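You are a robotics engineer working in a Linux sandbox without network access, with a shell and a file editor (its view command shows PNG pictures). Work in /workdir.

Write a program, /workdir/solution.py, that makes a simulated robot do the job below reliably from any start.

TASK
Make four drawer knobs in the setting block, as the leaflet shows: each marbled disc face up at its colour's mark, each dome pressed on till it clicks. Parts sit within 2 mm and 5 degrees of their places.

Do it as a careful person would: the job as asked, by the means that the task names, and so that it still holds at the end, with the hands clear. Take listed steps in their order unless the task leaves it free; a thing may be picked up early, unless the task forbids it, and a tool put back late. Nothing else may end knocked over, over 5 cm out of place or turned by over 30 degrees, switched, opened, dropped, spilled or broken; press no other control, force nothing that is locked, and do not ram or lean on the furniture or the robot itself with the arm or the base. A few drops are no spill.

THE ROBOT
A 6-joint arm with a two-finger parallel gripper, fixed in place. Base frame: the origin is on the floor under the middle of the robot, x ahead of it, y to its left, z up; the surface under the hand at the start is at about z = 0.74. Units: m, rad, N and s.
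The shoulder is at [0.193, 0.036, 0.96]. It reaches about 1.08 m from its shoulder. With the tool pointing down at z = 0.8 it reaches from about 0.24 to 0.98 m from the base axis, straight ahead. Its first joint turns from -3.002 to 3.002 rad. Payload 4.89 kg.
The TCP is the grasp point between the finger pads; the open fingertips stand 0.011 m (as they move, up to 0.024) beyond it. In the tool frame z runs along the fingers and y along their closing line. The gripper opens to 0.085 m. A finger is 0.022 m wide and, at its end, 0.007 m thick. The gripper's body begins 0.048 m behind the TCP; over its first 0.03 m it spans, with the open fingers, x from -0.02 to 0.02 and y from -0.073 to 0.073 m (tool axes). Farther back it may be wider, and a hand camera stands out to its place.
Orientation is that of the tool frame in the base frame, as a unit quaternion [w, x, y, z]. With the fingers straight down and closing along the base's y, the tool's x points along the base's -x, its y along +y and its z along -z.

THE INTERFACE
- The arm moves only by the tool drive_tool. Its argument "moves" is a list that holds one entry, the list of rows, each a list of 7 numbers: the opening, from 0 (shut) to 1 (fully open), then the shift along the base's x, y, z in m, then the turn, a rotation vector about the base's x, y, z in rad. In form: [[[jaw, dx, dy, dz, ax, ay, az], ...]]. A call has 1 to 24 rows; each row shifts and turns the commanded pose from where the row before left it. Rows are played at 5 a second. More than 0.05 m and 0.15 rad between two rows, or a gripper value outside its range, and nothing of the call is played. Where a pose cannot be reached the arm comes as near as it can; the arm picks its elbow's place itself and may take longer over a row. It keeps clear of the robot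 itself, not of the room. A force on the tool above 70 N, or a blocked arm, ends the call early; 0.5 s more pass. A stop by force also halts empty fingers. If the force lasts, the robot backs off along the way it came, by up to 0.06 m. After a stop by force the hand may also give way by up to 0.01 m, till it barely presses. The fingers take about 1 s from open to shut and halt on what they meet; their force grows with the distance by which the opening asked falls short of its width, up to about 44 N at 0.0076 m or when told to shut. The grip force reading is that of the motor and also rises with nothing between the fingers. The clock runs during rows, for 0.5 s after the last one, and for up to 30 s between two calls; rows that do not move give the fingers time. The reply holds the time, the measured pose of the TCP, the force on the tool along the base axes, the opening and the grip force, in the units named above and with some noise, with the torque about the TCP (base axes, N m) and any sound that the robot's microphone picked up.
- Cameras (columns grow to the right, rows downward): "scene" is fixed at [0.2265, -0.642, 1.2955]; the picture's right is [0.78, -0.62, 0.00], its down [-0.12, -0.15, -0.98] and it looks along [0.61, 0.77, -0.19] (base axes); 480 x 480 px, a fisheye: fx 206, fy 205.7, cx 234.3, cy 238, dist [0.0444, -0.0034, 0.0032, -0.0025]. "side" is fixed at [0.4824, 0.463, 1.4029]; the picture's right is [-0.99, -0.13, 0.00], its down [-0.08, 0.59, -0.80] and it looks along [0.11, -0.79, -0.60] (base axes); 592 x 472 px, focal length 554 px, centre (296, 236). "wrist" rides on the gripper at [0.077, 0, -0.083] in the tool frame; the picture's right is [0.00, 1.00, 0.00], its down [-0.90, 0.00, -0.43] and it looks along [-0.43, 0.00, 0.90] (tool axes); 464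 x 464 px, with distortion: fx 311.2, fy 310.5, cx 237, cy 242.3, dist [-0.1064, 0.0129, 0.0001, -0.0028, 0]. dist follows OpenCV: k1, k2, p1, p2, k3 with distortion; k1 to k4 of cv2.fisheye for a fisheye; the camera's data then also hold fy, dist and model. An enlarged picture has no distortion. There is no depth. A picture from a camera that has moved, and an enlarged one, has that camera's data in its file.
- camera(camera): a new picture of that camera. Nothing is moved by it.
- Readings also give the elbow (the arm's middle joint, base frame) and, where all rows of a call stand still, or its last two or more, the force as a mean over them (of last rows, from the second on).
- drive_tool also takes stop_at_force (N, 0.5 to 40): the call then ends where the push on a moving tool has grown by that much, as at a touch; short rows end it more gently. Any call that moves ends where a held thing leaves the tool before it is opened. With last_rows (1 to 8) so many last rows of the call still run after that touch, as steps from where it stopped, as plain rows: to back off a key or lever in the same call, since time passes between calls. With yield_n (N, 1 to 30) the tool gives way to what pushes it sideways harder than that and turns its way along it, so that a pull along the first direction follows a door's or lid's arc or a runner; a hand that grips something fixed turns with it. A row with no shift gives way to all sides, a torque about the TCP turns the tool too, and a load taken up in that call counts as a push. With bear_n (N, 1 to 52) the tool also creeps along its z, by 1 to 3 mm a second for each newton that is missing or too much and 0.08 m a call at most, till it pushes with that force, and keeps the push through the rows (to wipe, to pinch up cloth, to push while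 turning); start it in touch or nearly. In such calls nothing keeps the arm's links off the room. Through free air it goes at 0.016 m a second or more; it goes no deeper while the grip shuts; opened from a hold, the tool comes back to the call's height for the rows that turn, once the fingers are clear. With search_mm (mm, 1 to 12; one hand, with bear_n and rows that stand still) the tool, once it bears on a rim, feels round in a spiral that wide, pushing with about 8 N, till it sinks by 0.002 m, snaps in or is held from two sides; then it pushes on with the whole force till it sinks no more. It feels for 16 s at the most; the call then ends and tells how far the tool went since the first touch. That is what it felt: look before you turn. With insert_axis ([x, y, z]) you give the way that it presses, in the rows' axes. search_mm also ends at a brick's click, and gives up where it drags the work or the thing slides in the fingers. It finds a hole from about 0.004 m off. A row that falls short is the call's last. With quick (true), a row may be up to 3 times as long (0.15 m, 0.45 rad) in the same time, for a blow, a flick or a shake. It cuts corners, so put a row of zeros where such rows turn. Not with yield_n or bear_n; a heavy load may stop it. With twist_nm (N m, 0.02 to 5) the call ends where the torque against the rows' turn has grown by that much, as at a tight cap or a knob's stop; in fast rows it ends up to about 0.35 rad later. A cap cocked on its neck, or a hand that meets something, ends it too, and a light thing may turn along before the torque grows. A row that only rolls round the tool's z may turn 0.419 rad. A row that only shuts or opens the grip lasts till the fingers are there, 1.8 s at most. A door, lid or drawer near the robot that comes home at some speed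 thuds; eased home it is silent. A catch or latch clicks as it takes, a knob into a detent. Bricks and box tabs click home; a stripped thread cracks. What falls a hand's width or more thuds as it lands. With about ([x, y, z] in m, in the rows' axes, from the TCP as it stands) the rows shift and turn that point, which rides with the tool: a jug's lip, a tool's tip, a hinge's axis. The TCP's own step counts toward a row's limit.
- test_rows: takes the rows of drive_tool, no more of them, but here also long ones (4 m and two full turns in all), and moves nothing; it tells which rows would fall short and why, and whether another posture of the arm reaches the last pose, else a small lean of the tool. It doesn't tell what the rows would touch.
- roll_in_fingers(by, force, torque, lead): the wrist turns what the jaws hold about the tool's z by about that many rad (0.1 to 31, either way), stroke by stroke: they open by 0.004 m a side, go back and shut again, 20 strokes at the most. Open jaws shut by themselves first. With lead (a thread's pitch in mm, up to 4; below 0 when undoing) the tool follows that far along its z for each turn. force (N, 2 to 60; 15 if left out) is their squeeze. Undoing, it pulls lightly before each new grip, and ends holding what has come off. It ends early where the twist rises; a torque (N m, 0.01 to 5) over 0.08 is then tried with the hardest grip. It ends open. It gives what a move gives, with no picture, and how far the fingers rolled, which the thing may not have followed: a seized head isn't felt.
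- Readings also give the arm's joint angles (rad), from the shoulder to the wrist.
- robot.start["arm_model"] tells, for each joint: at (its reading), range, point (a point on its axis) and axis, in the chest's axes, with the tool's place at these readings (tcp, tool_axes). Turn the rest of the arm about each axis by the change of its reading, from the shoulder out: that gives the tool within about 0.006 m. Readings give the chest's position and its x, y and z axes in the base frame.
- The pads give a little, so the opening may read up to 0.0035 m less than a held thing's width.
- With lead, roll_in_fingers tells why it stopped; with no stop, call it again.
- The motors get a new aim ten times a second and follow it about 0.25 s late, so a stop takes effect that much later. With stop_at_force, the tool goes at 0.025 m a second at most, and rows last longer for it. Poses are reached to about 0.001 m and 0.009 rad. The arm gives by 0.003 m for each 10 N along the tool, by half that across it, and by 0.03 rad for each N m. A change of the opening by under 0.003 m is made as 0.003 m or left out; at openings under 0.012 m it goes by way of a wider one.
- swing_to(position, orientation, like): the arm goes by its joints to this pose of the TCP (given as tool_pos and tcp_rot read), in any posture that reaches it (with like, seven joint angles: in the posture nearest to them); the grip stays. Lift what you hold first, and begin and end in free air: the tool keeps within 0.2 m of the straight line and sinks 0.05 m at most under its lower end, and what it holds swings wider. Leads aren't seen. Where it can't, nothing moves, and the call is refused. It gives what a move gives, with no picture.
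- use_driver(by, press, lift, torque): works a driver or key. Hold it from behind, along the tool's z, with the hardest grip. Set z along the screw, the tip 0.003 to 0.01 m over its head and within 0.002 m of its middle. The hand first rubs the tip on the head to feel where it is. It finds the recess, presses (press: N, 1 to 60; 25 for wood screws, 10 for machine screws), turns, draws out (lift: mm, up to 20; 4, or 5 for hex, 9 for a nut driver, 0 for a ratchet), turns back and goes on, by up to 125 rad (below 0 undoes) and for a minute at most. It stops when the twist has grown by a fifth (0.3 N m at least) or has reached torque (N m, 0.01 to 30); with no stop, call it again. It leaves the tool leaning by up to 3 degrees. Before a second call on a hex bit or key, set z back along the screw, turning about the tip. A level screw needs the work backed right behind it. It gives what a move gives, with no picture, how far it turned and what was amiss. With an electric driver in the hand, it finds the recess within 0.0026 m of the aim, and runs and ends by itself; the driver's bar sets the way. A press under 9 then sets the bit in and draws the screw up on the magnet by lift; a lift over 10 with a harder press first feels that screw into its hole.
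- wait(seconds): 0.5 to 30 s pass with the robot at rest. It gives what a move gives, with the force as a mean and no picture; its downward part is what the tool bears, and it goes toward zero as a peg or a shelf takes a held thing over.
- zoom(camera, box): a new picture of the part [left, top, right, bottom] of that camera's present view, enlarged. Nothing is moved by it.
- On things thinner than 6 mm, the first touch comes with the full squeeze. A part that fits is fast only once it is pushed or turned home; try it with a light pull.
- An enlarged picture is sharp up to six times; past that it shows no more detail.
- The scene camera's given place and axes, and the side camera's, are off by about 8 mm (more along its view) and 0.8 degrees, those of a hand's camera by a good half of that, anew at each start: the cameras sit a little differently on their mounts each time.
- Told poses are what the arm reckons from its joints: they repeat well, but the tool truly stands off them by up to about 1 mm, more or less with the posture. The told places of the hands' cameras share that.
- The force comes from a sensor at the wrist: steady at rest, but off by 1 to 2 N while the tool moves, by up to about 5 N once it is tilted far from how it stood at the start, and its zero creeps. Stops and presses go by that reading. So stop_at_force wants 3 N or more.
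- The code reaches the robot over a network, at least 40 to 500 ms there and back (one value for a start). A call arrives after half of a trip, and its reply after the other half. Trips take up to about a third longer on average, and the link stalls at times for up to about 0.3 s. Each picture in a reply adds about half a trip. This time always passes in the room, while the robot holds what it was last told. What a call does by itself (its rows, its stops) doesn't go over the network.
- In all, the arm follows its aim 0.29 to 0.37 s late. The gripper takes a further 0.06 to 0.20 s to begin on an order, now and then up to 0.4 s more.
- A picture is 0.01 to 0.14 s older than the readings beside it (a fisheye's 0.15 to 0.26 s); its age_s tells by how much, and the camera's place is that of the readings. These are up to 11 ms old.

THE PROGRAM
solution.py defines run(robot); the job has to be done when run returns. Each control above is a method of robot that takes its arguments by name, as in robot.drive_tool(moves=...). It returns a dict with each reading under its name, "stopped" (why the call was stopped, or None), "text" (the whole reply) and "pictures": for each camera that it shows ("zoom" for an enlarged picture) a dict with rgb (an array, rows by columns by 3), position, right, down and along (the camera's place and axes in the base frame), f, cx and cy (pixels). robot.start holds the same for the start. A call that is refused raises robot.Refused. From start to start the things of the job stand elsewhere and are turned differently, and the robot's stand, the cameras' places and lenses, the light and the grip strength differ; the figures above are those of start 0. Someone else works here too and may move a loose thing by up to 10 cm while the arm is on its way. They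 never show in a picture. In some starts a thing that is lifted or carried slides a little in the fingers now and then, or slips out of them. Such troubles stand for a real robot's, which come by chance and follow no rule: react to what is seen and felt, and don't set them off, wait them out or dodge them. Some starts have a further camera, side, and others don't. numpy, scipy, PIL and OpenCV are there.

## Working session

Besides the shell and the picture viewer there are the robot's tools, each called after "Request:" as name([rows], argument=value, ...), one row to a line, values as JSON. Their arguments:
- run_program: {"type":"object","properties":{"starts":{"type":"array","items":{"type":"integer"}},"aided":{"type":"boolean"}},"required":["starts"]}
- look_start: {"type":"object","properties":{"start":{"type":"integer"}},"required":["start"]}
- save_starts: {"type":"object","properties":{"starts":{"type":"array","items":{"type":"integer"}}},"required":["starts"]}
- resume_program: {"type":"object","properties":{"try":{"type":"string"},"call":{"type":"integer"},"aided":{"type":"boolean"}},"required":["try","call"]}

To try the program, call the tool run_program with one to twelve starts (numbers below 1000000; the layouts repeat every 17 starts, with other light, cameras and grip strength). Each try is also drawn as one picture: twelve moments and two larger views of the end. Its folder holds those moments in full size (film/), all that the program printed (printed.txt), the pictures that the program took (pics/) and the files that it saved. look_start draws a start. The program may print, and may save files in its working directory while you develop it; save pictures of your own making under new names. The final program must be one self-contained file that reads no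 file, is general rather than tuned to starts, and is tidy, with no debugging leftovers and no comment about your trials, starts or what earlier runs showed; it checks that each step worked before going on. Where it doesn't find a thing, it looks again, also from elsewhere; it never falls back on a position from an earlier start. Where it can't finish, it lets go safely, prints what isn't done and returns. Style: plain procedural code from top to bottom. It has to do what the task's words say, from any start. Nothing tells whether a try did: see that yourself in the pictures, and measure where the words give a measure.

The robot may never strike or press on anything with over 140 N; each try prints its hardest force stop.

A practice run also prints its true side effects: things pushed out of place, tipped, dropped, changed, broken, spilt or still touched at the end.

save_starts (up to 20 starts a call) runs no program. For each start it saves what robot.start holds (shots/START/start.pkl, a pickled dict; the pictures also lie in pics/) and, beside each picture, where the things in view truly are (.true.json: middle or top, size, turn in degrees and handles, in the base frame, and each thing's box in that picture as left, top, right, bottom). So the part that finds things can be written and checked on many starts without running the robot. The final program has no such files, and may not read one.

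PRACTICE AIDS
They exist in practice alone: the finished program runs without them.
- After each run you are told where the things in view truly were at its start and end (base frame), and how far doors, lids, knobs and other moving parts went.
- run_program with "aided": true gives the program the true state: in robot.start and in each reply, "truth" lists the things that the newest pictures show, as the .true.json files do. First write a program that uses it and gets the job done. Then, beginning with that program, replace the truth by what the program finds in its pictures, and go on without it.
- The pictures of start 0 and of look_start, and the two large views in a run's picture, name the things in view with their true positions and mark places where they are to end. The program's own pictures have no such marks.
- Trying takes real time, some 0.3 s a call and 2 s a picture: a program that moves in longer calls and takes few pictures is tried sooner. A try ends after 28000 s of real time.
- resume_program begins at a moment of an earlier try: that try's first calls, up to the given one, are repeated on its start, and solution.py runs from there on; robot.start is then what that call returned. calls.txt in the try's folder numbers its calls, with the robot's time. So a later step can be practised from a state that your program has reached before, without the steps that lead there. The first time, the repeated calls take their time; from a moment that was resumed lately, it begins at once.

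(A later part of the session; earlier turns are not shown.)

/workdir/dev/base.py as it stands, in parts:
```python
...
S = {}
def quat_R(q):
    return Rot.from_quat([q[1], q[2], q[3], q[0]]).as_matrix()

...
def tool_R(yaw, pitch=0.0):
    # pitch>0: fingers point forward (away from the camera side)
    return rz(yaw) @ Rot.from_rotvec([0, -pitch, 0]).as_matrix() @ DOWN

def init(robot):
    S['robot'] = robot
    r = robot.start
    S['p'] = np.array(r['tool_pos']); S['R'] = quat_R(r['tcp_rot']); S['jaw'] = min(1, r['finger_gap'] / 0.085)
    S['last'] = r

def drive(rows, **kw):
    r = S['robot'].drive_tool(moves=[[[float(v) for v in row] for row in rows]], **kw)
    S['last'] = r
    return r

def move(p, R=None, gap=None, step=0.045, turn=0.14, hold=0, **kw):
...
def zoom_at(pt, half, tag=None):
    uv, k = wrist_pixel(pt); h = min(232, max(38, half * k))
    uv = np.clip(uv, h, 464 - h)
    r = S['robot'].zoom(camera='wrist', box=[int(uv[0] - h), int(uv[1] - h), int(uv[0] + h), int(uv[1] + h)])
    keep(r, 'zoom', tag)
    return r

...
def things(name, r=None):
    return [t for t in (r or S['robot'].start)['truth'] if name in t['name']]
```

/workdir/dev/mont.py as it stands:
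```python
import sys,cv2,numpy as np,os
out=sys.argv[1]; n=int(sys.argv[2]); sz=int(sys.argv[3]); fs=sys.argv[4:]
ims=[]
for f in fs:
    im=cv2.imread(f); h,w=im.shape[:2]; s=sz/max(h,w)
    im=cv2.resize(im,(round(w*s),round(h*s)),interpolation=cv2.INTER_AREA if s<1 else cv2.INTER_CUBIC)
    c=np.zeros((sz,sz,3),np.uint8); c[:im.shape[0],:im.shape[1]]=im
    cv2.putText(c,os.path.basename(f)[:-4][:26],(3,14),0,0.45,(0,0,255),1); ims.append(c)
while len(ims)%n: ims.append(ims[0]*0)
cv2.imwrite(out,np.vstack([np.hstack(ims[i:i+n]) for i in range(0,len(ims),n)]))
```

Request:
run_program(starts=[5], aided=true)

```text
start 5: the program ran to its end; ended at 72 s after 52 calls; force stops 0; side effects: none; picture: runs/003_start5/film.png
truly, at the start (base frame, m): knob setting block middle [0.547, -0.32, 0.756], turned -146.0 degrees; brass knob blank middle [0.848, -0.083, 0.766], turned -135.0 degrees; teal marbled disc middle [0.707, -0.116, 0.76], turned -135.0 degrees; brass knob blank middle [0.804, -0.127, 0.766], turned -135.0 degrees; purple marbled disc middle [0.789, -0.034, 0.76], turned -85.0 degrees; brass knob blank middle [0.76, -0.172, 0.766], turned -135.0 degrees; pink marbled disc middle [0.667, -0.157, 0.76], turned -35.0 degrees; brass knob blank middle [0.74, -0.248, 0.757], turned -67.0 degrees; gold marbled disc middle [0.748, -0.075, 0.76], turned 15.0 degrees; clear dome middle [0.334, -0.396, 0.757], turned -134.0 degrees; clear dome middle [0.275, -0.544, 0.763], turned 151.0 degrees; clear dome middle [0.398, -0.465, 0.762], turned -156.0 degrees; clear dome middle [0.447, -0.565, 0.748], turned 39.0 degrees; dome board middle [0.333, -0.52, 0.749], turned -123.0 degrees; clean stir stick middle [0.278, -0.788, 0.839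], turned 126.0 degrees; clean stir stick middle [0.236, -0.792, 0.839], turned -114.0 degrees
truly, at the end (base frame, m): knob setting block middle [0.547, -0.32, 0.756], turned -146.0 degrees; brass knob blank middle [0.848, -0.083, 0.766], turned -135.0 degrees; teal marbled disc middle [0.707, -0.116, 0.76], turned -135.0 degrees; brass knob blank middle [0.804, -0.127, 0.766], turned -135.0 degrees; purple marbled disc middle [0.789, -0.034, 0.76], turned -85.0 degrees; brass knob blank middle [0.76, -0.172, 0.766], turned -135.0 degrees; pink marbled disc middle [0.667, -0.157, 0.76], turned -35.0 degrees; brass knob blank middle [0.74, -0.248, 0.757], turned -67.0 degrees; gold marbled disc middle [0.748, -0.075, 0.76], turned 15.0 degrees; clear dome middle [0.334, -0.396, 0.757], turned -134.0 degrees; clear dome middle [0.275, -0.544, 0.763], turned 151.0 degrees; clear dome middle [0.398, -0.465, 0.762], turned -156.0 degrees; clear dome middle [0.447, -0.565, 0.748], turned 39.0 degrees; dome board middle [0.333, -0.52, 0.749], turned -123.0 degrees; knob leaflet middle [0.706, -0.561, 0.873], turned -136.0 degrees; clean stir stick middle [0.278, -0.788, 0.839], turned 126.0 degrees
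```

```bash
cd /workdir; R=$(ls -d runs/* | tail -1); echo $R; ls $R/pics/*.png | wc -l; python3 dev/mont.py my/m.png 4 464 $(ls $R/pics/*.png | tail -14 | head -12)
```

```text
runs/003_start5
27
```

View /workdir/my/m.png

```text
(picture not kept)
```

```bash
cd /workdir
cat > dev/an.py <<'E'
import pickle,glob,numpy as np,cv2
from scipy.spatial.transform import Rotation as Rot
def load(run,tag):
    return [pickle.load(open(f,'rb')) for f in sorted(glob.glob(f'{run}/k*_{tag}.pkl'))]
def cam(p,cal=np.zeros(7)):
    R=np.array([p['right'],p['down'],p['along']]).T
    R=Rot.from_matrix(R).as_matrix()
    return dict(o=p['position']+R@cal[:3],R=R@Rot.from_rotvec(cal[3:6]).as_matrix(),f=p['f']*(1+cal[6]),c=np.array([p['cx'],p['cy']]),img=p['rgb'])
def proj(c,X):
    q=(X-c['o'])@c['R']; return c['c']+c['f']*q[...,:2]/q[...,2:]
def ortho(c,ctr,yaw,w,h,res):
    xs=(np.arange(int(w/res))+.5)*res-w/2; ys=h/2-(np.arange(int(h/res))+.5)*res
    X,Y=np.meshgrid(xs,ys); P=np.stack([X*np.cos(yaw)-Y*np.sin(yaw),X*np.sin(yaw)+Y*np.cos(yaw),0*X],-1)+ctr
    uv=proj(c,P).astype(np.float32); return cv2.remap(c['img'],uv[...,0],uv[...,1],cv2.INTER_CUBIC)
E
python3 - <<'E'
import sys; sys.path.insert(0,'dev')
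from an import *
K=load('runs/003_start5','cal')
ims=[ortho(cam(k['pic']),np.array([.547,-.32,.772]),np.radians(-146),.28,.11,.0005) for k in K]
ims.append(ims[0]*0)
cv2.imwrite('my/m.png',np.vstack([np.hstack(ims[i:i+3]) for i in range(0,12,3)])[:,:,::-1])
for k in K[:4]: print(k['pic']['f'],k['pic']['cx'],k['pic']['cy'],k['last']['tool_pos'],k['last']['tcp_rot'])
E
```

```text
392.4 232.2 215.6 [0.5226, -0.3038, 0.8917] [0.002, 0.285, 0.959, 0.0]
329.1 229.5 252.6 [0.5477, -0.3205, 0.8716] [0.001, -0.16, 0.987, 0.001]
330.0 230.8 252.0 [0.5478, -0.3205, 0.8717] [-0.002, 0.674, 0.739, -0.001]
340.1 230.2 262.3 [0.5438, -0.2809, 0.8715] [0.146, 0.66, 0.724, -0.135]
```

View /workdir/my/m.png

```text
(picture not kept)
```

```bash
cd /workdir; cat >> dev/an.py <<'E'
from scipy.optimize import least_squares
def prep(c):
    if 'g' not in c: c['g']=cv2.GaussianBlur(c['img'].astype(np.float32),(0,0),0.8)
    return c['g']
def edges(c,uv,n,reach):
    s=np.arange(-np.ceil(reach)-1.5,np.ceil(reach)+1.6,.5)
    P=(uv[:,None]+s[None,:,None]*n[:,None]).astype(np.float32)
    t=np.stack([-n[:,1],n[:,0]],-1).astype(np.float32)[:,None]
    prof=sum(cv2.remap(prep(c),P+k*t,None,cv2.INTER_CUBIC,borderMode=cv2.BORDER_REPLICATE) for k in (-1,0,1))/3
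    g=np.linalg.norm(prof[:,2:]-prof[:,:-2],axis=-1); s=s[1:-1]
    pk=(g[:,1:-1]>=g[:,:-2])&(g[:,1:-1]>g[:,2:])
    sc=np.where(pk,np.sqrt(g[:,1:-1])*np.exp(-.5*(s[1:-1]/reach)**2),0)
    i=sc.argmax(1)+1; r=np.arange(len(uv)); a,b,d=g[r,i-1],g[r,i],g[r,i+1]
    off=s[i]+.25*(a-d)/np.minimum(a-2*b+d,-1e-6)
    ok=(sc.max(1)>0)&(uv>3).all(1)&(uv<460).all(1)
    return uv+np.where(ok,off,0)[:,None]*n,np.where(ok,b,0)
def normals(c,X,T):
    uv=proj(c,X); d=proj(c,X+1e-5*T)-uv; d/=np.linalg.norm(d,axis=-1,keepdims=True)+1e-12
    return uv,np.stack([d[:,1],-d[:,0]],-1)
A=np.arange(24)*2*np.pi/24
def blockpts(x,g):
    pitch,r,dy,hl,hw=g
    X=[];T=[]
    for i in range(4):
        cx=(i-1.5)*pitch
        X.append(np.stack([cx+r*np.cos(A),r*np.sin(A),0*A],-1)); T.append(np.stack([-np.sin(A),np.cos(A),0*A],-1))
        u=np.linspace(-.008,.008,6)
        for sg in(-1,1):
            X.append(np.stack([cx+u,0*u+dy+sg*hw,0*u],-1)); T.append(np.tile([1.,0,0],(6,1)))
            v=np.linspace(-.0005,.0005,3)
            X.append(np.stack([cx+sg*hl+0*v,dy+v,0*v],-1)); T.append(np.tile([0,1.,0],(3,1)))
    R=Rot.from_rotvec([0,0,x[3]]).as_matrix()
    return np.vstack(X)@R.T+x[:3],np.vstack(T)@R.T
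def fit(cs,fn,x,reaches,scale=None):
    x=np.array(x,float)
    for reach in reaches:
        obs=[]
        for c in cs:
            uv,n=normals(c,*fn(x,c)); e,w=edges(c,uv,n,reach); obs.append((e,n,np.minimum(w/8,1)))
        def res(x): return np.concatenate([((proj(c,fn(x,c)[0])-e)*n).sum(1)*w for c,(e,n,w) in zip(cs,obs)])
        o=least_squares(res,x,loss='cauchy',f_scale=max(.3,reach/4),x_scale='jac'); x=o.x
    return x,obs,o.fun
E
cat > /tmp/c.py <<'E'
import sys; sys.path.insert(0,'dev')
from an import *
np.set_printoptions(precision=3,suppress=True,linewidth=150)
K=load('runs/003_start5','cal')
g0=np.array([.0626,.0073,-.039,.019,.007]); x0=np.array([.547+.0067,-.32-.01,.778,np.radians(-146)])
O=[]
for k in K:
    x,obs,r=fit([cam(k['pic'])],lambda x,c:blockpts(x,g0),x0,[14,12,8,5,3,2,2]); O.append(obs[0]); print(x*1000,np.median(abs(r)))
def solve(idx,free_f=False,free_g=True,dc=0):
    def res(p,split=False):
        X=blockpts(p[7:11],p[11:] if free_g else G)[0]; cal=p[:7].copy()
        if not free_f: cal[6]=0
        r=[((proj(cam(K[i]['pic'],cal),X)+dc-O[i][0])*O[i][1]).sum(1)*O[i][2] for i in idx]
        return r if split else np.concatenate(r+[p[6:7]*1e-3,(p[11:]-g0)*1e-3])
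    o=least_squares(res,np.r_[np.zeros(7),x0,g0],loss='cauchy',f_scale=.4,x_scale=1e-3)
    print(idx,o.x*1000,o.cost,np.array([np.median(abs(r)) for r in res(o.x,True)])); return o.x
p=solve(range(11)); solve(range(11),True); p=solve(range(11),dc=-.5); G=p[11:]
for idx in([0,1,2,4],[0,1,2,3,4,5],[6,8,9,4],[6,7,8,9]): solve(idx,free_g=False,dc=-.5)
np.save('my/cal5.npy',p)
for k in K:
    c=cam(k['pic'],np.r_[p[:6],0]); c['c']=c['c']-.5
    x,obs,r=fit([c],lambda x,c:blockpts(x,G),p[7:11],[3,2,2]); print((x-p[7:11])*1000,np.median(abs(r)))
E
python3 /tmp/c.py
```

```text
[  551.75   -325.323   778.72  -2555.917] 0.23151076588838213
[  550.641  -324.655   779.144 -2554.218] 0.2627705555232507
[  551.823  -326.006   778.831 -2552.64 ] 0.2394967764765921
[  551.615  -323.485   778.234 -2551.147] 0.23844141864229434
[  549.008  -323.493   777.87  -2557.551] 0.1582793597141266
[  547.908  -325.599   778.454 -2552.723] 0.15464359214400603
[  549.906  -325.136   778.696 -2553.968] 0.34649153983233094
[  552.568  -325.746   778.806 -2554.714] 0.26221082630711956
[  551.637  -326.449   778.932 -2553.322] 0.22082206702492918
[  551.021  -324.912   778.907 -2554.803] 0.27613027533542145
[  552.334  -325.45    778.254 -2555.167] 0.2588090588018638
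range(0, 11) [   -0.86     -1.753     7.686     6.716    -1.073    -2.652    -0.      550.744  -326.01    772.229 -2551.829    61.916     7.277   -38.934
    18.829     6.985] 35.90119563238686 [0.113 0.187 0.113 0.149 0.247 0.18  0.167 0.113 0.113 0.134 0.088]
range(0, 11) [   -0.856    -1.759     7.732     6.677    -1.087    -2.665    -0.653   550.745  -326.009   772.233 -2551.818    61.938     7.28    -38.947
    18.836     6.987] 35.855236521841235 [0.115 0.188 0.116 0.147 0.246 0.182 0.165 0.114 0.112 0.134 0.085]
range(0, 11) [   -1.1      -2.002     7.68      6.955    -1.216    -3.446     0.      550.74   -326.011   772.19  -2550.805    61.942     7.28    -38.953
    18.836     6.988] 35.71979968230024 [0.127 0.192 0.128 0.144 0.235 0.188 0.173 0.112 0.11  0.143 0.087]
[0, 1, 2, 4] [   -1.288    -2.586     7.694     4.85     -0.103    -6.123     0.      550.75   -325.896   772.028 -2547.992    62.6       7.3     -39.
    19.        7.   ] 11.576168388789743 [0.09  0.103 0.148 0.209]
[0, 1, 2, 3, 4, 5] [   -1.162    -2.313     7.723     6.006    -1.006    -4.824    -0.      550.741  -325.995   771.993 -2549.066    62.6       7.3     -39.
    19.        7.   ] 20.13879325696516 [0.107 0.154 0.119 0.145 0.215 0.134]
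[6, 8, 9, 4] [   -1.114    -2.105     7.468     5.87     -0.58     -6.019     0.      550.732  -325.99    772.323 -2548.345    62.6       7.3     -39.
    19.        7.   ] 13.267702098757697 [0.173 0.145 0.116 0.18 ]
[6, 7, 8, 9] [   -0.848    -1.789     7.518     7.527    -2.337    -3.923    -0.      550.736  -326.01    772.451 -2550.876    62.6       7.3     -39.
    19.        7.   ] 10.976162907382193 [0.167 0.091 0.111 0.097]
[ 0.047 -0.057 -0.201 -0.619] 0.07762260584331968
[ 0.152  0.175  0.027 -0.183] 0.0963764298634511
[ 0.085 -0.006  0.046  0.769] 0.08120377385458297
[ 0.089 -0.089 -0.086  1.416] 0.10925286575780888
[ 0.212 -0.305 -0.323 -0.629] 0.15639751593640194
[ 0.041  0.028 -0.258  0.901] 0.13705839653068727
[ 0.051  0.057 -0.045 -0.115] 0.14930476248460023
[-0.056  0.03   0.243 -0.18 ] 0.06335509914080145
[0.057 0.038 0.113 0.642] 0.07568713368972238
[-0.137 -0.103 -0.049 -0.468] 0.06733652051939826
[-0.054 -0.019  0.132 -0.319] 0.051070819057899744
```

```bash
cd /workdir; cat >> dev/an.py <<'E'
def basis(a):
    a=np.asarray(a,float); a=a/np.linalg.norm(a); u=np.cross([0,1.,0] if abs(a[1])<.9 else [1.,0,0],a); u/=np.linalg.norm(u); return u,np.cross(a,u),a
def ring(p,a,r,h,n=48):
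    u,v,a=basis(a); t=np.arange(n)*2*np.pi/n
    return p+h*a+r*(np.cos(t)[:,None]*u+np.sin(t)[:,None]*v), -np.sin(t)[:,None]*u+np.cos(t)[:,None]*v
def draw(c,Xs,s=2,col=(255,0,0)):
    im=cv2.resize(c['img'],None,fx=s,fy=s,interpolation=cv2.INTER_CUBIC)
    for X in Xs:
        for q in proj(c,X): cv2.circle(im,tuple(np.round((q+.5)*s-.5).astype(int).tolist()),1,col,-1)
    return im
E
cat > /tmp/c.py <<'E'
import sys; sys.path.insert(0,'dev')
from an import *
np.set_printoptions(precision=2,suppress=True,linewidth=150)
p=np.load('my/cal5.npy')
def C(k):
    c=cam(k['pic'],np.r_[p[:6],0]); c['c']=c['c']-.5; return c
B=[C(k) for k in load('runs/003_start5','blank')]
x,obs,r=fit([B[2]],lambda x,c:ring(np.r_[x[:2],.773],[0,0,1],x[2],0,96),[.74,-.248,.0197],[10,5,3,2]); print(x*1000)
ctr=np.r_[x[:2],.74]
def section(c,ctr,res=.00006):
    d=ctr-c['o']; d[2]=0; d/=np.linalg.norm(d); u=np.array([d[1],-d[0],0])
    xs=np.arange(-.024,.024,res); zs=np.arange(.040,-.006,-res); X,Z=np.meshgrid(xs,zs)
    uv=proj(c,ctr+X[...,None]*u+Z[...,None]*[0,0,1]).astype(np.float32); im=cv2.remap(c['img'],uv,None,cv2.INTER_CUBIC)
    for z in range(0,40,1):
        for xx in range(-24,24,1):
            if z%5==0 or xx%5==0: cv2.circle(im,(int((xx*.001+.024)/res),int((.04-z*.001)/res)),2 if z%5==0 and xx%5==0 else 0,(255,0,0),-1)
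    return im
rings=[(.0195,.033),(.0172,.033),(.0172,.0235),(.0195,.021),(.007,0.0003)]
Xs=[ring(ctr,[0,0,1],r,h)[0] for r,h in rings]
D=[C(k) for k in load('runs/003_start5','dome')]
x,obs,r=fit([D[0]],lambda x,c:ring(np.r_[x[:2],.7565],[0,0,1],x[2],0,96),[.447,-.565,.017],[10,5,3,2]); print(x*1000)
ims=[draw(B[1],Xs),draw(B[2],Xs),draw(B[0],Xs),section(D[3],np.r_[x[:2],.74])]
ims=[cv2.resize(i,(800,800)) for i in ims]
cv2.imwrite('my/m.png',np.vstack([np.hstack(ims[:2]),np.hstack(ims[2:])])[:,:,::-1])
E
python3 /tmp/c.py
```

```text
[ 740.69 -248.42   19.06]
[ 447.37 -564.69   16.81]
```

View /workdir/my/m.png

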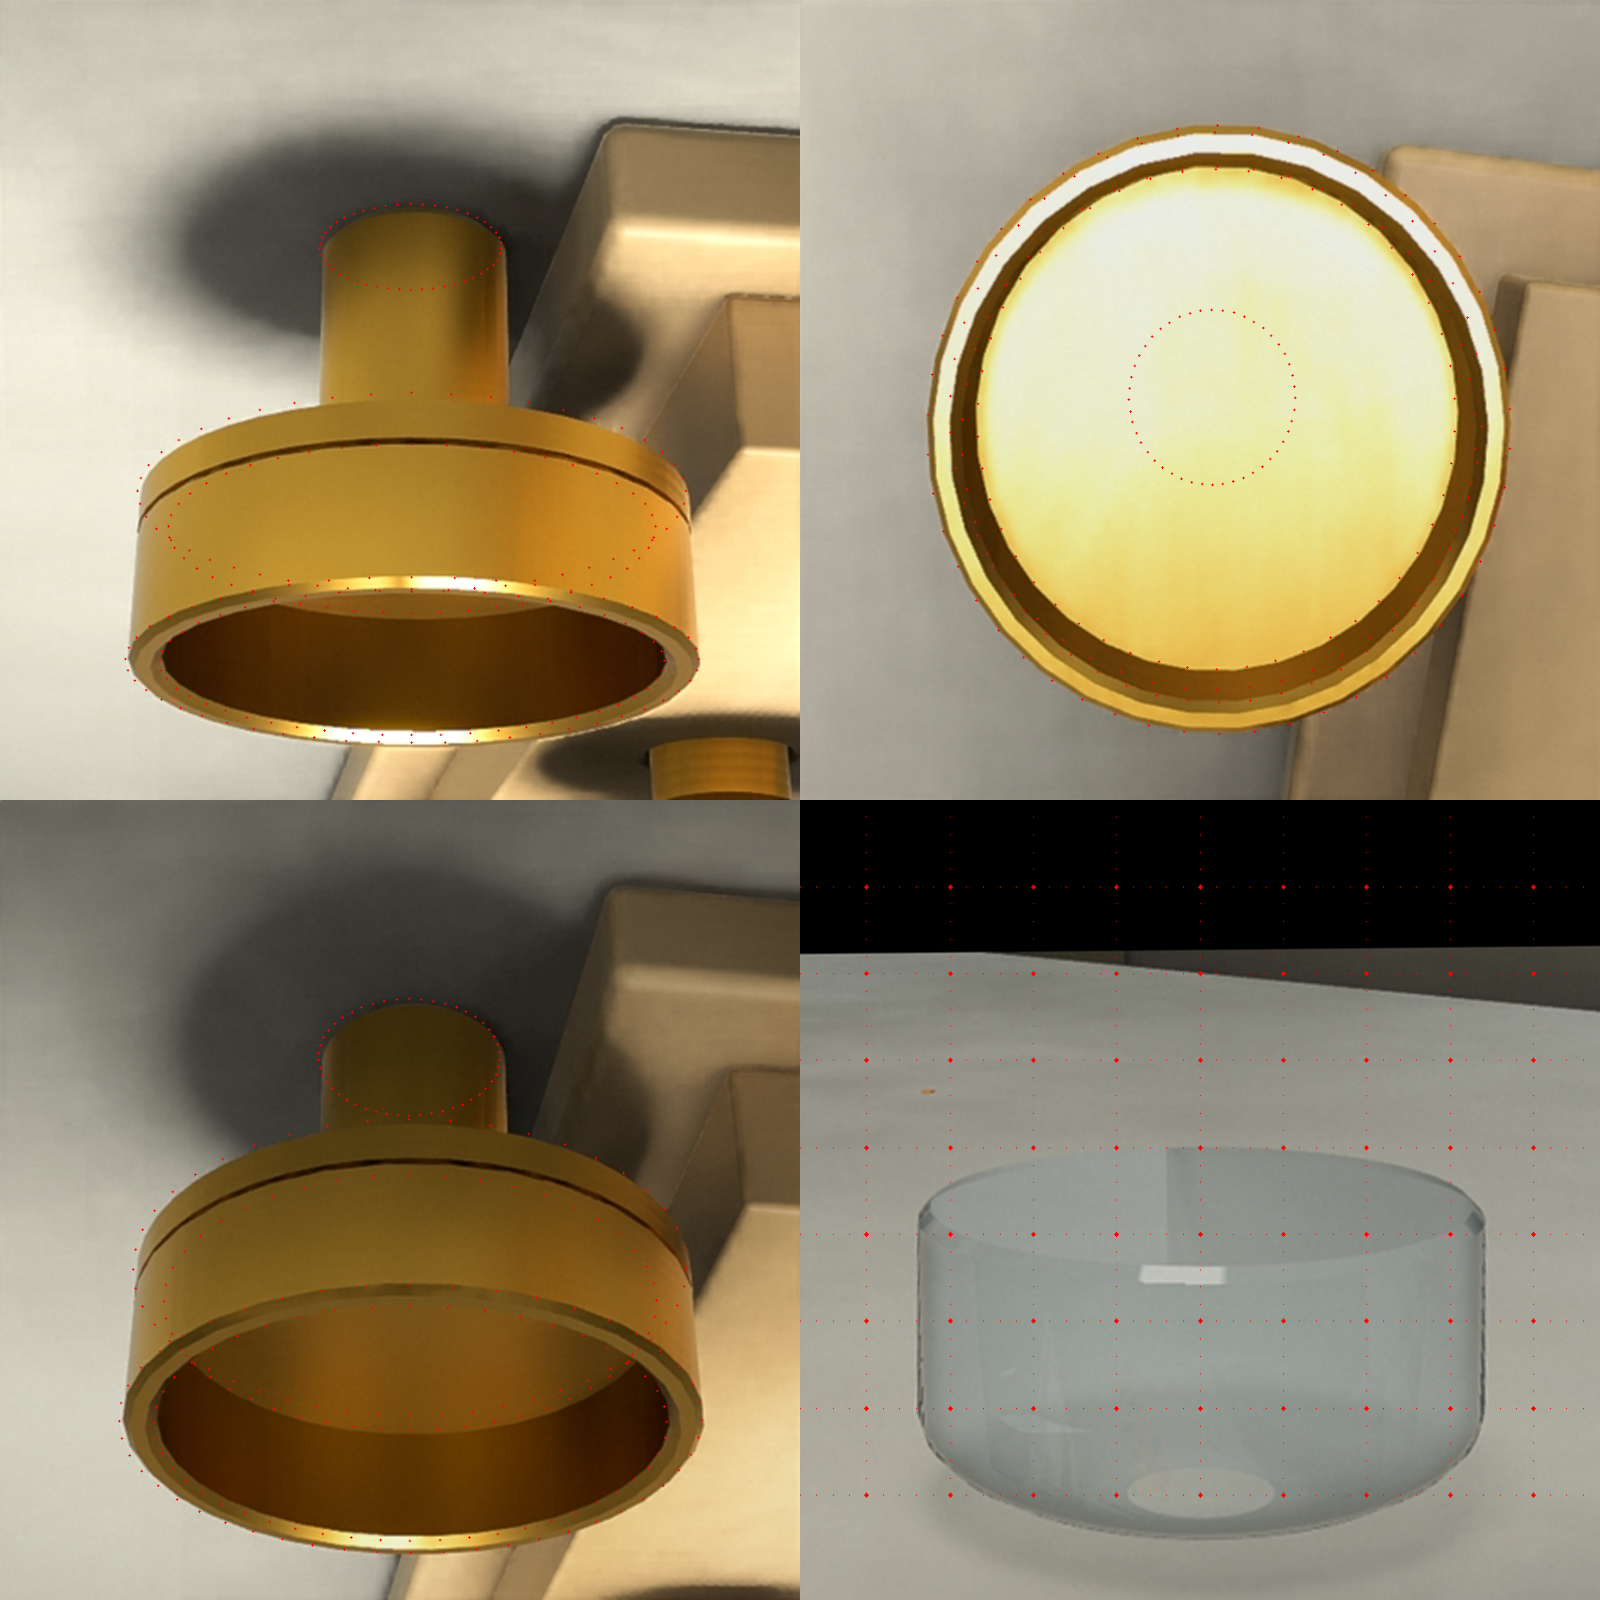

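```bash
cd /workdir
cat > dev/e3.py <<'E'
def C(r, cal):
    c = cam(r['pictures']['zoom'], np.r_[cal, 0]); c['c'] = c['c'] - .5; return c

def brief(r):
    print('   ', r['time'], r['tool_pos'], r['contact_force'], r['finger_gap'], r['gripper_force'], r['stopped'], [l for l in r['text'].split('\n') if l.split(':')[0] not in ('time', 'tool_pos', 'tcp_rot', 'contact_force', 'moment', 'finger_gap', 'gripper_force', 'joint angles', 'elbow', 'chest position', 'chest axes', "joints allow a turn about the tool's z of")])

def fine(p, R=None):
    r = move(p, R, hold=2); Rw = S['R']
    for i in range(2):
        e = np.array(p) - r['tool_pos']; w = Rot.from_matrix(Rw @ quat_R(r['tcp_rot']).T).as_rotvec()
        print('   err', (e * 1000).round(2), (w * 1000).round(1))
        if np.linalg.norm(e) < 0.00015: break
        r = drive([[S['jaw'], *e, 0, 0, 0], [S['jaw'], 0, 0, 0, 0, 0, 0]])
    return r

def run(robot):
    init(robot)
    tb = things('setting block')[0]; yb = math.radians(tb['yaw'])
    b = np.array(tb['centre']) + [-0.007 * math.sin(yb), 0.007 * math.cos(yb), 0.016]
    az = math.atan2(b[1], b[0] - 0.06)
    move([*(b[:2] * 0.8), 1.0], tool_R(az))
    G = np.array([.062, .00728, -.039, .01885, .007]); x0 = np.r_[b, yb]; K = []; O = []
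    for dy, pitch, h, back in [(0, 0, 0.12, 0.03), (0.9, 0, 0.10, 0.0), (0, 0.5, 0.10, 0.06), (-0.9, 0, 0.10, 0)]:
        y = az + dy
        move(b + [-back * math.cos(y), -back * math.sin(y), h], tool_R(y, pitch), hold=2)
        K.append(zoom_at(b, 0.125, 'cal'))
        O.append(fit([C(K[-1], np.zeros(6))], lambda x, c: blockpts(x, G), x0, [14, 12, 8, 5, 3, 2, 2])[1][0])
    o = least_squares(lambda p: np.concatenate([((proj(C(k, p[:6]), blockpts(p[6:], G)[0]) - e) * n).sum(1) * w for k, (e, n, w) in zip(K, O)]), np.r_[np.zeros(6), x0], loss='cauchy', f_scale=.4, x_scale=1e-3)
    cal, xb = o.x[:6], o.x[6:]; print(o.x.round(4), o.cost); np.save('cal.npy', o.x)
    ux = np.array([math.cos(xb[3]), math.sin(xb[3]), 0]); hole = xb[:3] - 1.5 * .062 * ux
    yp = xb[3] + math.pi / 2
    for g in (0.0, 0.034, 0.06):
        q = xb[:3] + np.cross([0, 0, 1], ux) * -0.022
        move(q + [0, 0, 0.04], tool_R(yp), gap=g, hold=4)
        fine(q + [0, 0, 0.027])
        for k in range(8):
            brief(move(q + [0, 0, 0.026 - 0.001 * k], hold=2))
            if abs(S['last']['contact_force'][2]) > 7: break
        move(q + [0, 0, 0.04])
    def look(t, tag):
        cs = []
        for dy in (-0.6, 0.6):
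            y = -0.78 + dy
            move([t[0] - 0.075 * math.cos(y), t[1] - 0.075 * math.sin(y), 0.84], tool_R(y), gap=0.085, hold=2)
            cs.append(C(zoom_at(t, 0.04, tag), cal))
        return cs
    for name, t, zt, gap, seat in (('blank', [0.798, -0.145, 0.7825], 0.773, 0.0386, 0.772 + 0.024 - 0.0225), ('teal', [0.746, -0.089, 0.762], 0.7585, 0.033, None), ('dome', [0.442, -0.401, 0.757], 0.7545, 0.034, None)):
        t = np.array(t); move([*S['p'][:2], 0.88])
        look(t, name)
        move([*t[:2], 0.83], tool_R(-0.78), gap=gap + 0.012, hold=3)
        brief(fine([*t[:2], zt + 0.0235]))
        brief(move(S['p'], gap=0.0))
        brief(move(S['p'], hold=2))
        brief(move([*t[:2], 0.88]))
        fine([*hole[:2], 0.88], tool_R(yp))
        c = C(zoom_at(S['p'] + [0, 0, -0.022], 0.028, 'held' + name), cal)
        zoom_at(hole, 0.03, 'target' + name)
        off = np.zeros(2)
        if name != 'dome':
            r_, h_ = (.0191, 0.7823) if name == 'blank' else (.0165, 0.762)
            x = fit([c], lambda x, c: ring(x[:3], [0, 0, 1], r_, 0, 96), [*S['p'][:2], 0.88 - 0.0235 + h_ - zt], [15, 10, 5, 3, 2])[0]
            off = x[:2] - S['last']['tool_pos'][:2]; print('held', (x - S['last']['tool_pos']) * 1000, (-0.0235 + h_ - zt) * 1000)
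        q = hole[:2] - off
        if name == 'blank':
            fine([*q, 0.772 + 0.024 + 0.0235 + 0.003])
            brief(move([*q, seat + 0.0235], step=0.002, stop_at_force=4))
        else:
            fine([*q, rim + 0.0235 + 0.009])
            brief(move([*q, rim + 0.0235 - 0.002], step=0.001, stop_at_force=4))
        brief(move(S['p'], hold=2))
        brief(move(S['p'], gap=gap + 0.01))
        brief(move([*q, 0.87], hold=1))
        r = zoom_at(hole + [0, 0, 0.015], 0.03, 'placed' + name)
        for th in things(name, r):
            if np.linalg.norm(np.array(th['centre'][:2]) - hole[:2]) < 0.03:
                print(th, hole)
                if name == 'blank': rim = th['foot_top_z'][1]
    move([*hole[:2], rim + 0.05], gap=0, hold=4)
    brief(move([*hole[:2], rim + 0.03], step=0.001, stop_at_force=4))
    for k in range(20):
        brief(move(S['p'] - [0, 0, 0.001], hold=2))
        if abs(S['last']['contact_force'][2]) > 50: break
    brief(move([*hole[:2], 0.87], gap=0.085, hold=3))
    r = zoom_at(hole + [0, 0, 0.015], 0.03, 'pressed')
    print([th for th in r['truth'] if np.linalg.norm(np.array(th['centre'][:2]) - hole[:2]) < 0.03])
E
cat dev/base.py dev/an.py dev/e3.py > solution.py
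```

```text
(no output)
```

Request:
run_program(starts=[0], aided=true)

```text
start 0: the program ran to its end; ended at 238 s after 143 calls; force stops 0; side effects: none; picture: runs/004_start0/film.png
truly, at the start (base frame, m): knob setting block middle [0.604, -0.298, 0.756], turned -99.0 degrees; brass knob blank middle [0.887, -0.057, 0.766], turned -135.0 degrees; teal marbled disc middle [0.746, -0.089, 0.76], turned -135.0 degrees; brass knob blank middle [0.842, -0.101, 0.766], turned -135.0 degrees; purple marbled disc middle [0.829, -0.008, 0.76], turned -85.0 degrees; brass knob blank middle [0.798, -0.145, 0.766], turned -135.0 degrees; pink marbled disc middle [0.705, -0.13, 0.76], turned -35.0 degrees; brass knob blank middle [0.753, -0.189, 0.766], turned -135.0 degrees; gold marbled disc middle [0.787, -0.049, 0.76], turned 15.0 degrees; clear dome middle [0.442, -0.401, 0.757], turned 78.0 degrees; clear dome middle [0.315, -0.518, 0.757], turned 114.0 degrees; clear dome middle [0.467, -0.501, 0.757], turned -88.0 degrees; clear dome middle [0.401, -0.547, 0.763], turned 24.0 degrees; dome board middle [0.404, -0.488, 0.749], turned -126.0 degrees; clean stir stick middle [0.314, -0.753, 0.839], turned 126.0 degrees; stick pot middle [0.294, -0.767, 0.804], turned -45.0 degrees
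truly, at the end (base frame, m): knob setting block middle [0.604, -0.298, 0.756], turned -99.0 degrees; brass knob blank middle [0.887, -0.057, 0.766], turned -135.0 degrees; teal marbled disc middle [0.626, -0.207, 0.784], turned -100.0 degrees; brass knob blank middle [0.842, -0.101, 0.766], turned -135.0 degrees; purple marbled disc middle [0.829, -0.008, 0.76], turned -85.0 degrees; brass knob blank middle [0.626, -0.207, 0.775], turned -104.0 degrees; pink marbled disc middle [0.705, -0.13, 0.76], turned -35.0 degrees; brass knob blank middle [0.753, -0.189, 0.766], turned -135.0 degrees; gold marbled disc middle [0.787, -0.049, 0.76], turned 15.0 degrees; clear dome middle [0.626, -0.207, 0.795], turned 114.0 degrees; clear dome middle [0.319, -0.513, 0.757], turned 113.0 degrees; clear dome middle [0.471, -0.497, 0.757], turned -88.0 degrees; clear dome middle [0.398, -0.549, 0.757], turned 27.0 degrees; blanks board middle [0.793, -0.096, 0.75], turned -135.0 degrees; knob leaflet middle [0.844, -0.427, 0.873], turned -124.0 degrees; dome board middle [0.408, -0.484, 0.749], turned -126.0 degrees
] 0.0 33.8 None ['mean force: [-0.84, 0.17, 5.53]']
    207.2 [0.6267, -0.2078, 0.8282] [-1.3, 0.4, 8.1] 0.0 34.6 None ['mean force: [-0.56, -0.12, 7.68]']
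    208.9 [0.6265, -0.2077, 0.8282] [-0.1, -0.5, 9.9] 0.0 33.6 None ['mean force: [-0.05, -0.47, 9.73]']
    210.5 [0.6268, -0.2079, 0.8281] [-1.6, 0.3, 12.3] 0.0 33.3 None ['mean force: [-1.62, 0.61, 12.29]']
    212.1 [0.6267, -0.2077, 0.8281] [-0.7, 0.0, 14.5] 0.0 33.6 None ['mean force: [-1.05, 0.2, 14.29]']
    213.8 [0.6267, -0.2077, 0.8281] [-0.8, 0.3, 16.7] 0.0 34.4 None ['mean force: [-1.03, 0.14, 16.51]']
    215.6 [0.6267, -0.2077, 0.828] [-1.4, 0.2, 18.9] 0.0 34.2 None ['mean force: [-1.42, 0.32, 18.75]']
    217.2 [0.6268, -0.2077, 0.828] [-2.0, 0.1, 21.2] 0.0 34.6 None ['mean force: [-1.9, 0.55, 20.91]']
    218.8 [0.6268, -0.2077, 0.828] [-2.7, 0.9, 23.2] 0.0 33.9 None ['mean force: [-2.39, 0.86, 23.28]']
    220.5 [0.6269, -0.2078, 0.828] [-3.1, 1.1, 25.9] 0.0 34.4 None ['mean force: [-2.96, 1.21, 25.64]']
    222.1 [0.627, -0.2078, 0.8279] [-3.0, 1.0, 28.0] 0.0 33.7 None ['mean force: [-3.24, 1.4, 27.86]']
    223.7 [0.6273, -0.208, 0.8279] [-3.6, 1.8, 30.8] 0.0 33.5 None ['mean force: [-3.48, 1.65, 30.17]']
    225.4 [0.6275, -0.2081, 0.8279] [-3.8, 1.5, 32.7] 0.0 33.5 None ['mean force: [-3.73, 1.79, 32.29]']
    227.0 [0.6275, -0.2081, 0.8268] [-4.3, 2.2, 32.8] 0.0 34.3 None ['mean force: [-4.08, 2.17, 33.24]', 'heard: snap']
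    228.6 [0.6274, -0.2081, 0.8268] [-4.3, 1.8, 34.8] 0.0 33.2 None ['mean force: [-4.21, 2.04, 34.34]']
    230.2 [0.6277, -0.2083, 0.8268] [-4.6, 2.3, 37.3] 0.0 34.1 None ['mean force: [-4.41, 2.31, 36.74]']
    231.9 [0.6272, -0.208, 0.8267] [-4.7, 2.2, 39.0] 0.0 34.0 None ['mean force: [-4.72, 2.17, 39.01]']
    233.5 [0.6273, -0.2081, 0.8267] [-6.3, 3.4, 42.0] 0.0 33.8 None ['mean force: [-6.12, 3.06, 41.51]']
    235.1 [0.6273, -0.2081, 0.8267] [-7.5, 3.5, 44.3] 0.0 33.8 None ['mean force: [-6.97, 3.62, 43.99]']
    237.2 [0.6256, -0.207, 0.8697] [-0.3, -0.2, 0.7] 0.0851 0.0 None ['mean force: [-0.45, -0.12, 0.69]']
[{'name': 'teal marbled disc', 'centre': [0.626, -0.207, 0.784], 'size': [0.033, 0.033, 0.004], 'yaw': -100.0, 'tilt': 0, 'foot_top_z': [0.782, 0.786]}, {'name': 'brass knob blank', 'centre': [0.626, -0.207, 0.775], 'size': [0.039, 0.039, 0.034], 'yaw': -104.0, 'tilt': 0, 'foot_top_z': [0.758, 0.791]}, {'name': 'clear dome', 'centre': [0.626, -0.207, 0.795], 'size': [0.034, 0.034, 0.017], 'yaw': 114.0, 'tilt': 0, 'foot_top_z': [0.786, 0.803]}]
```

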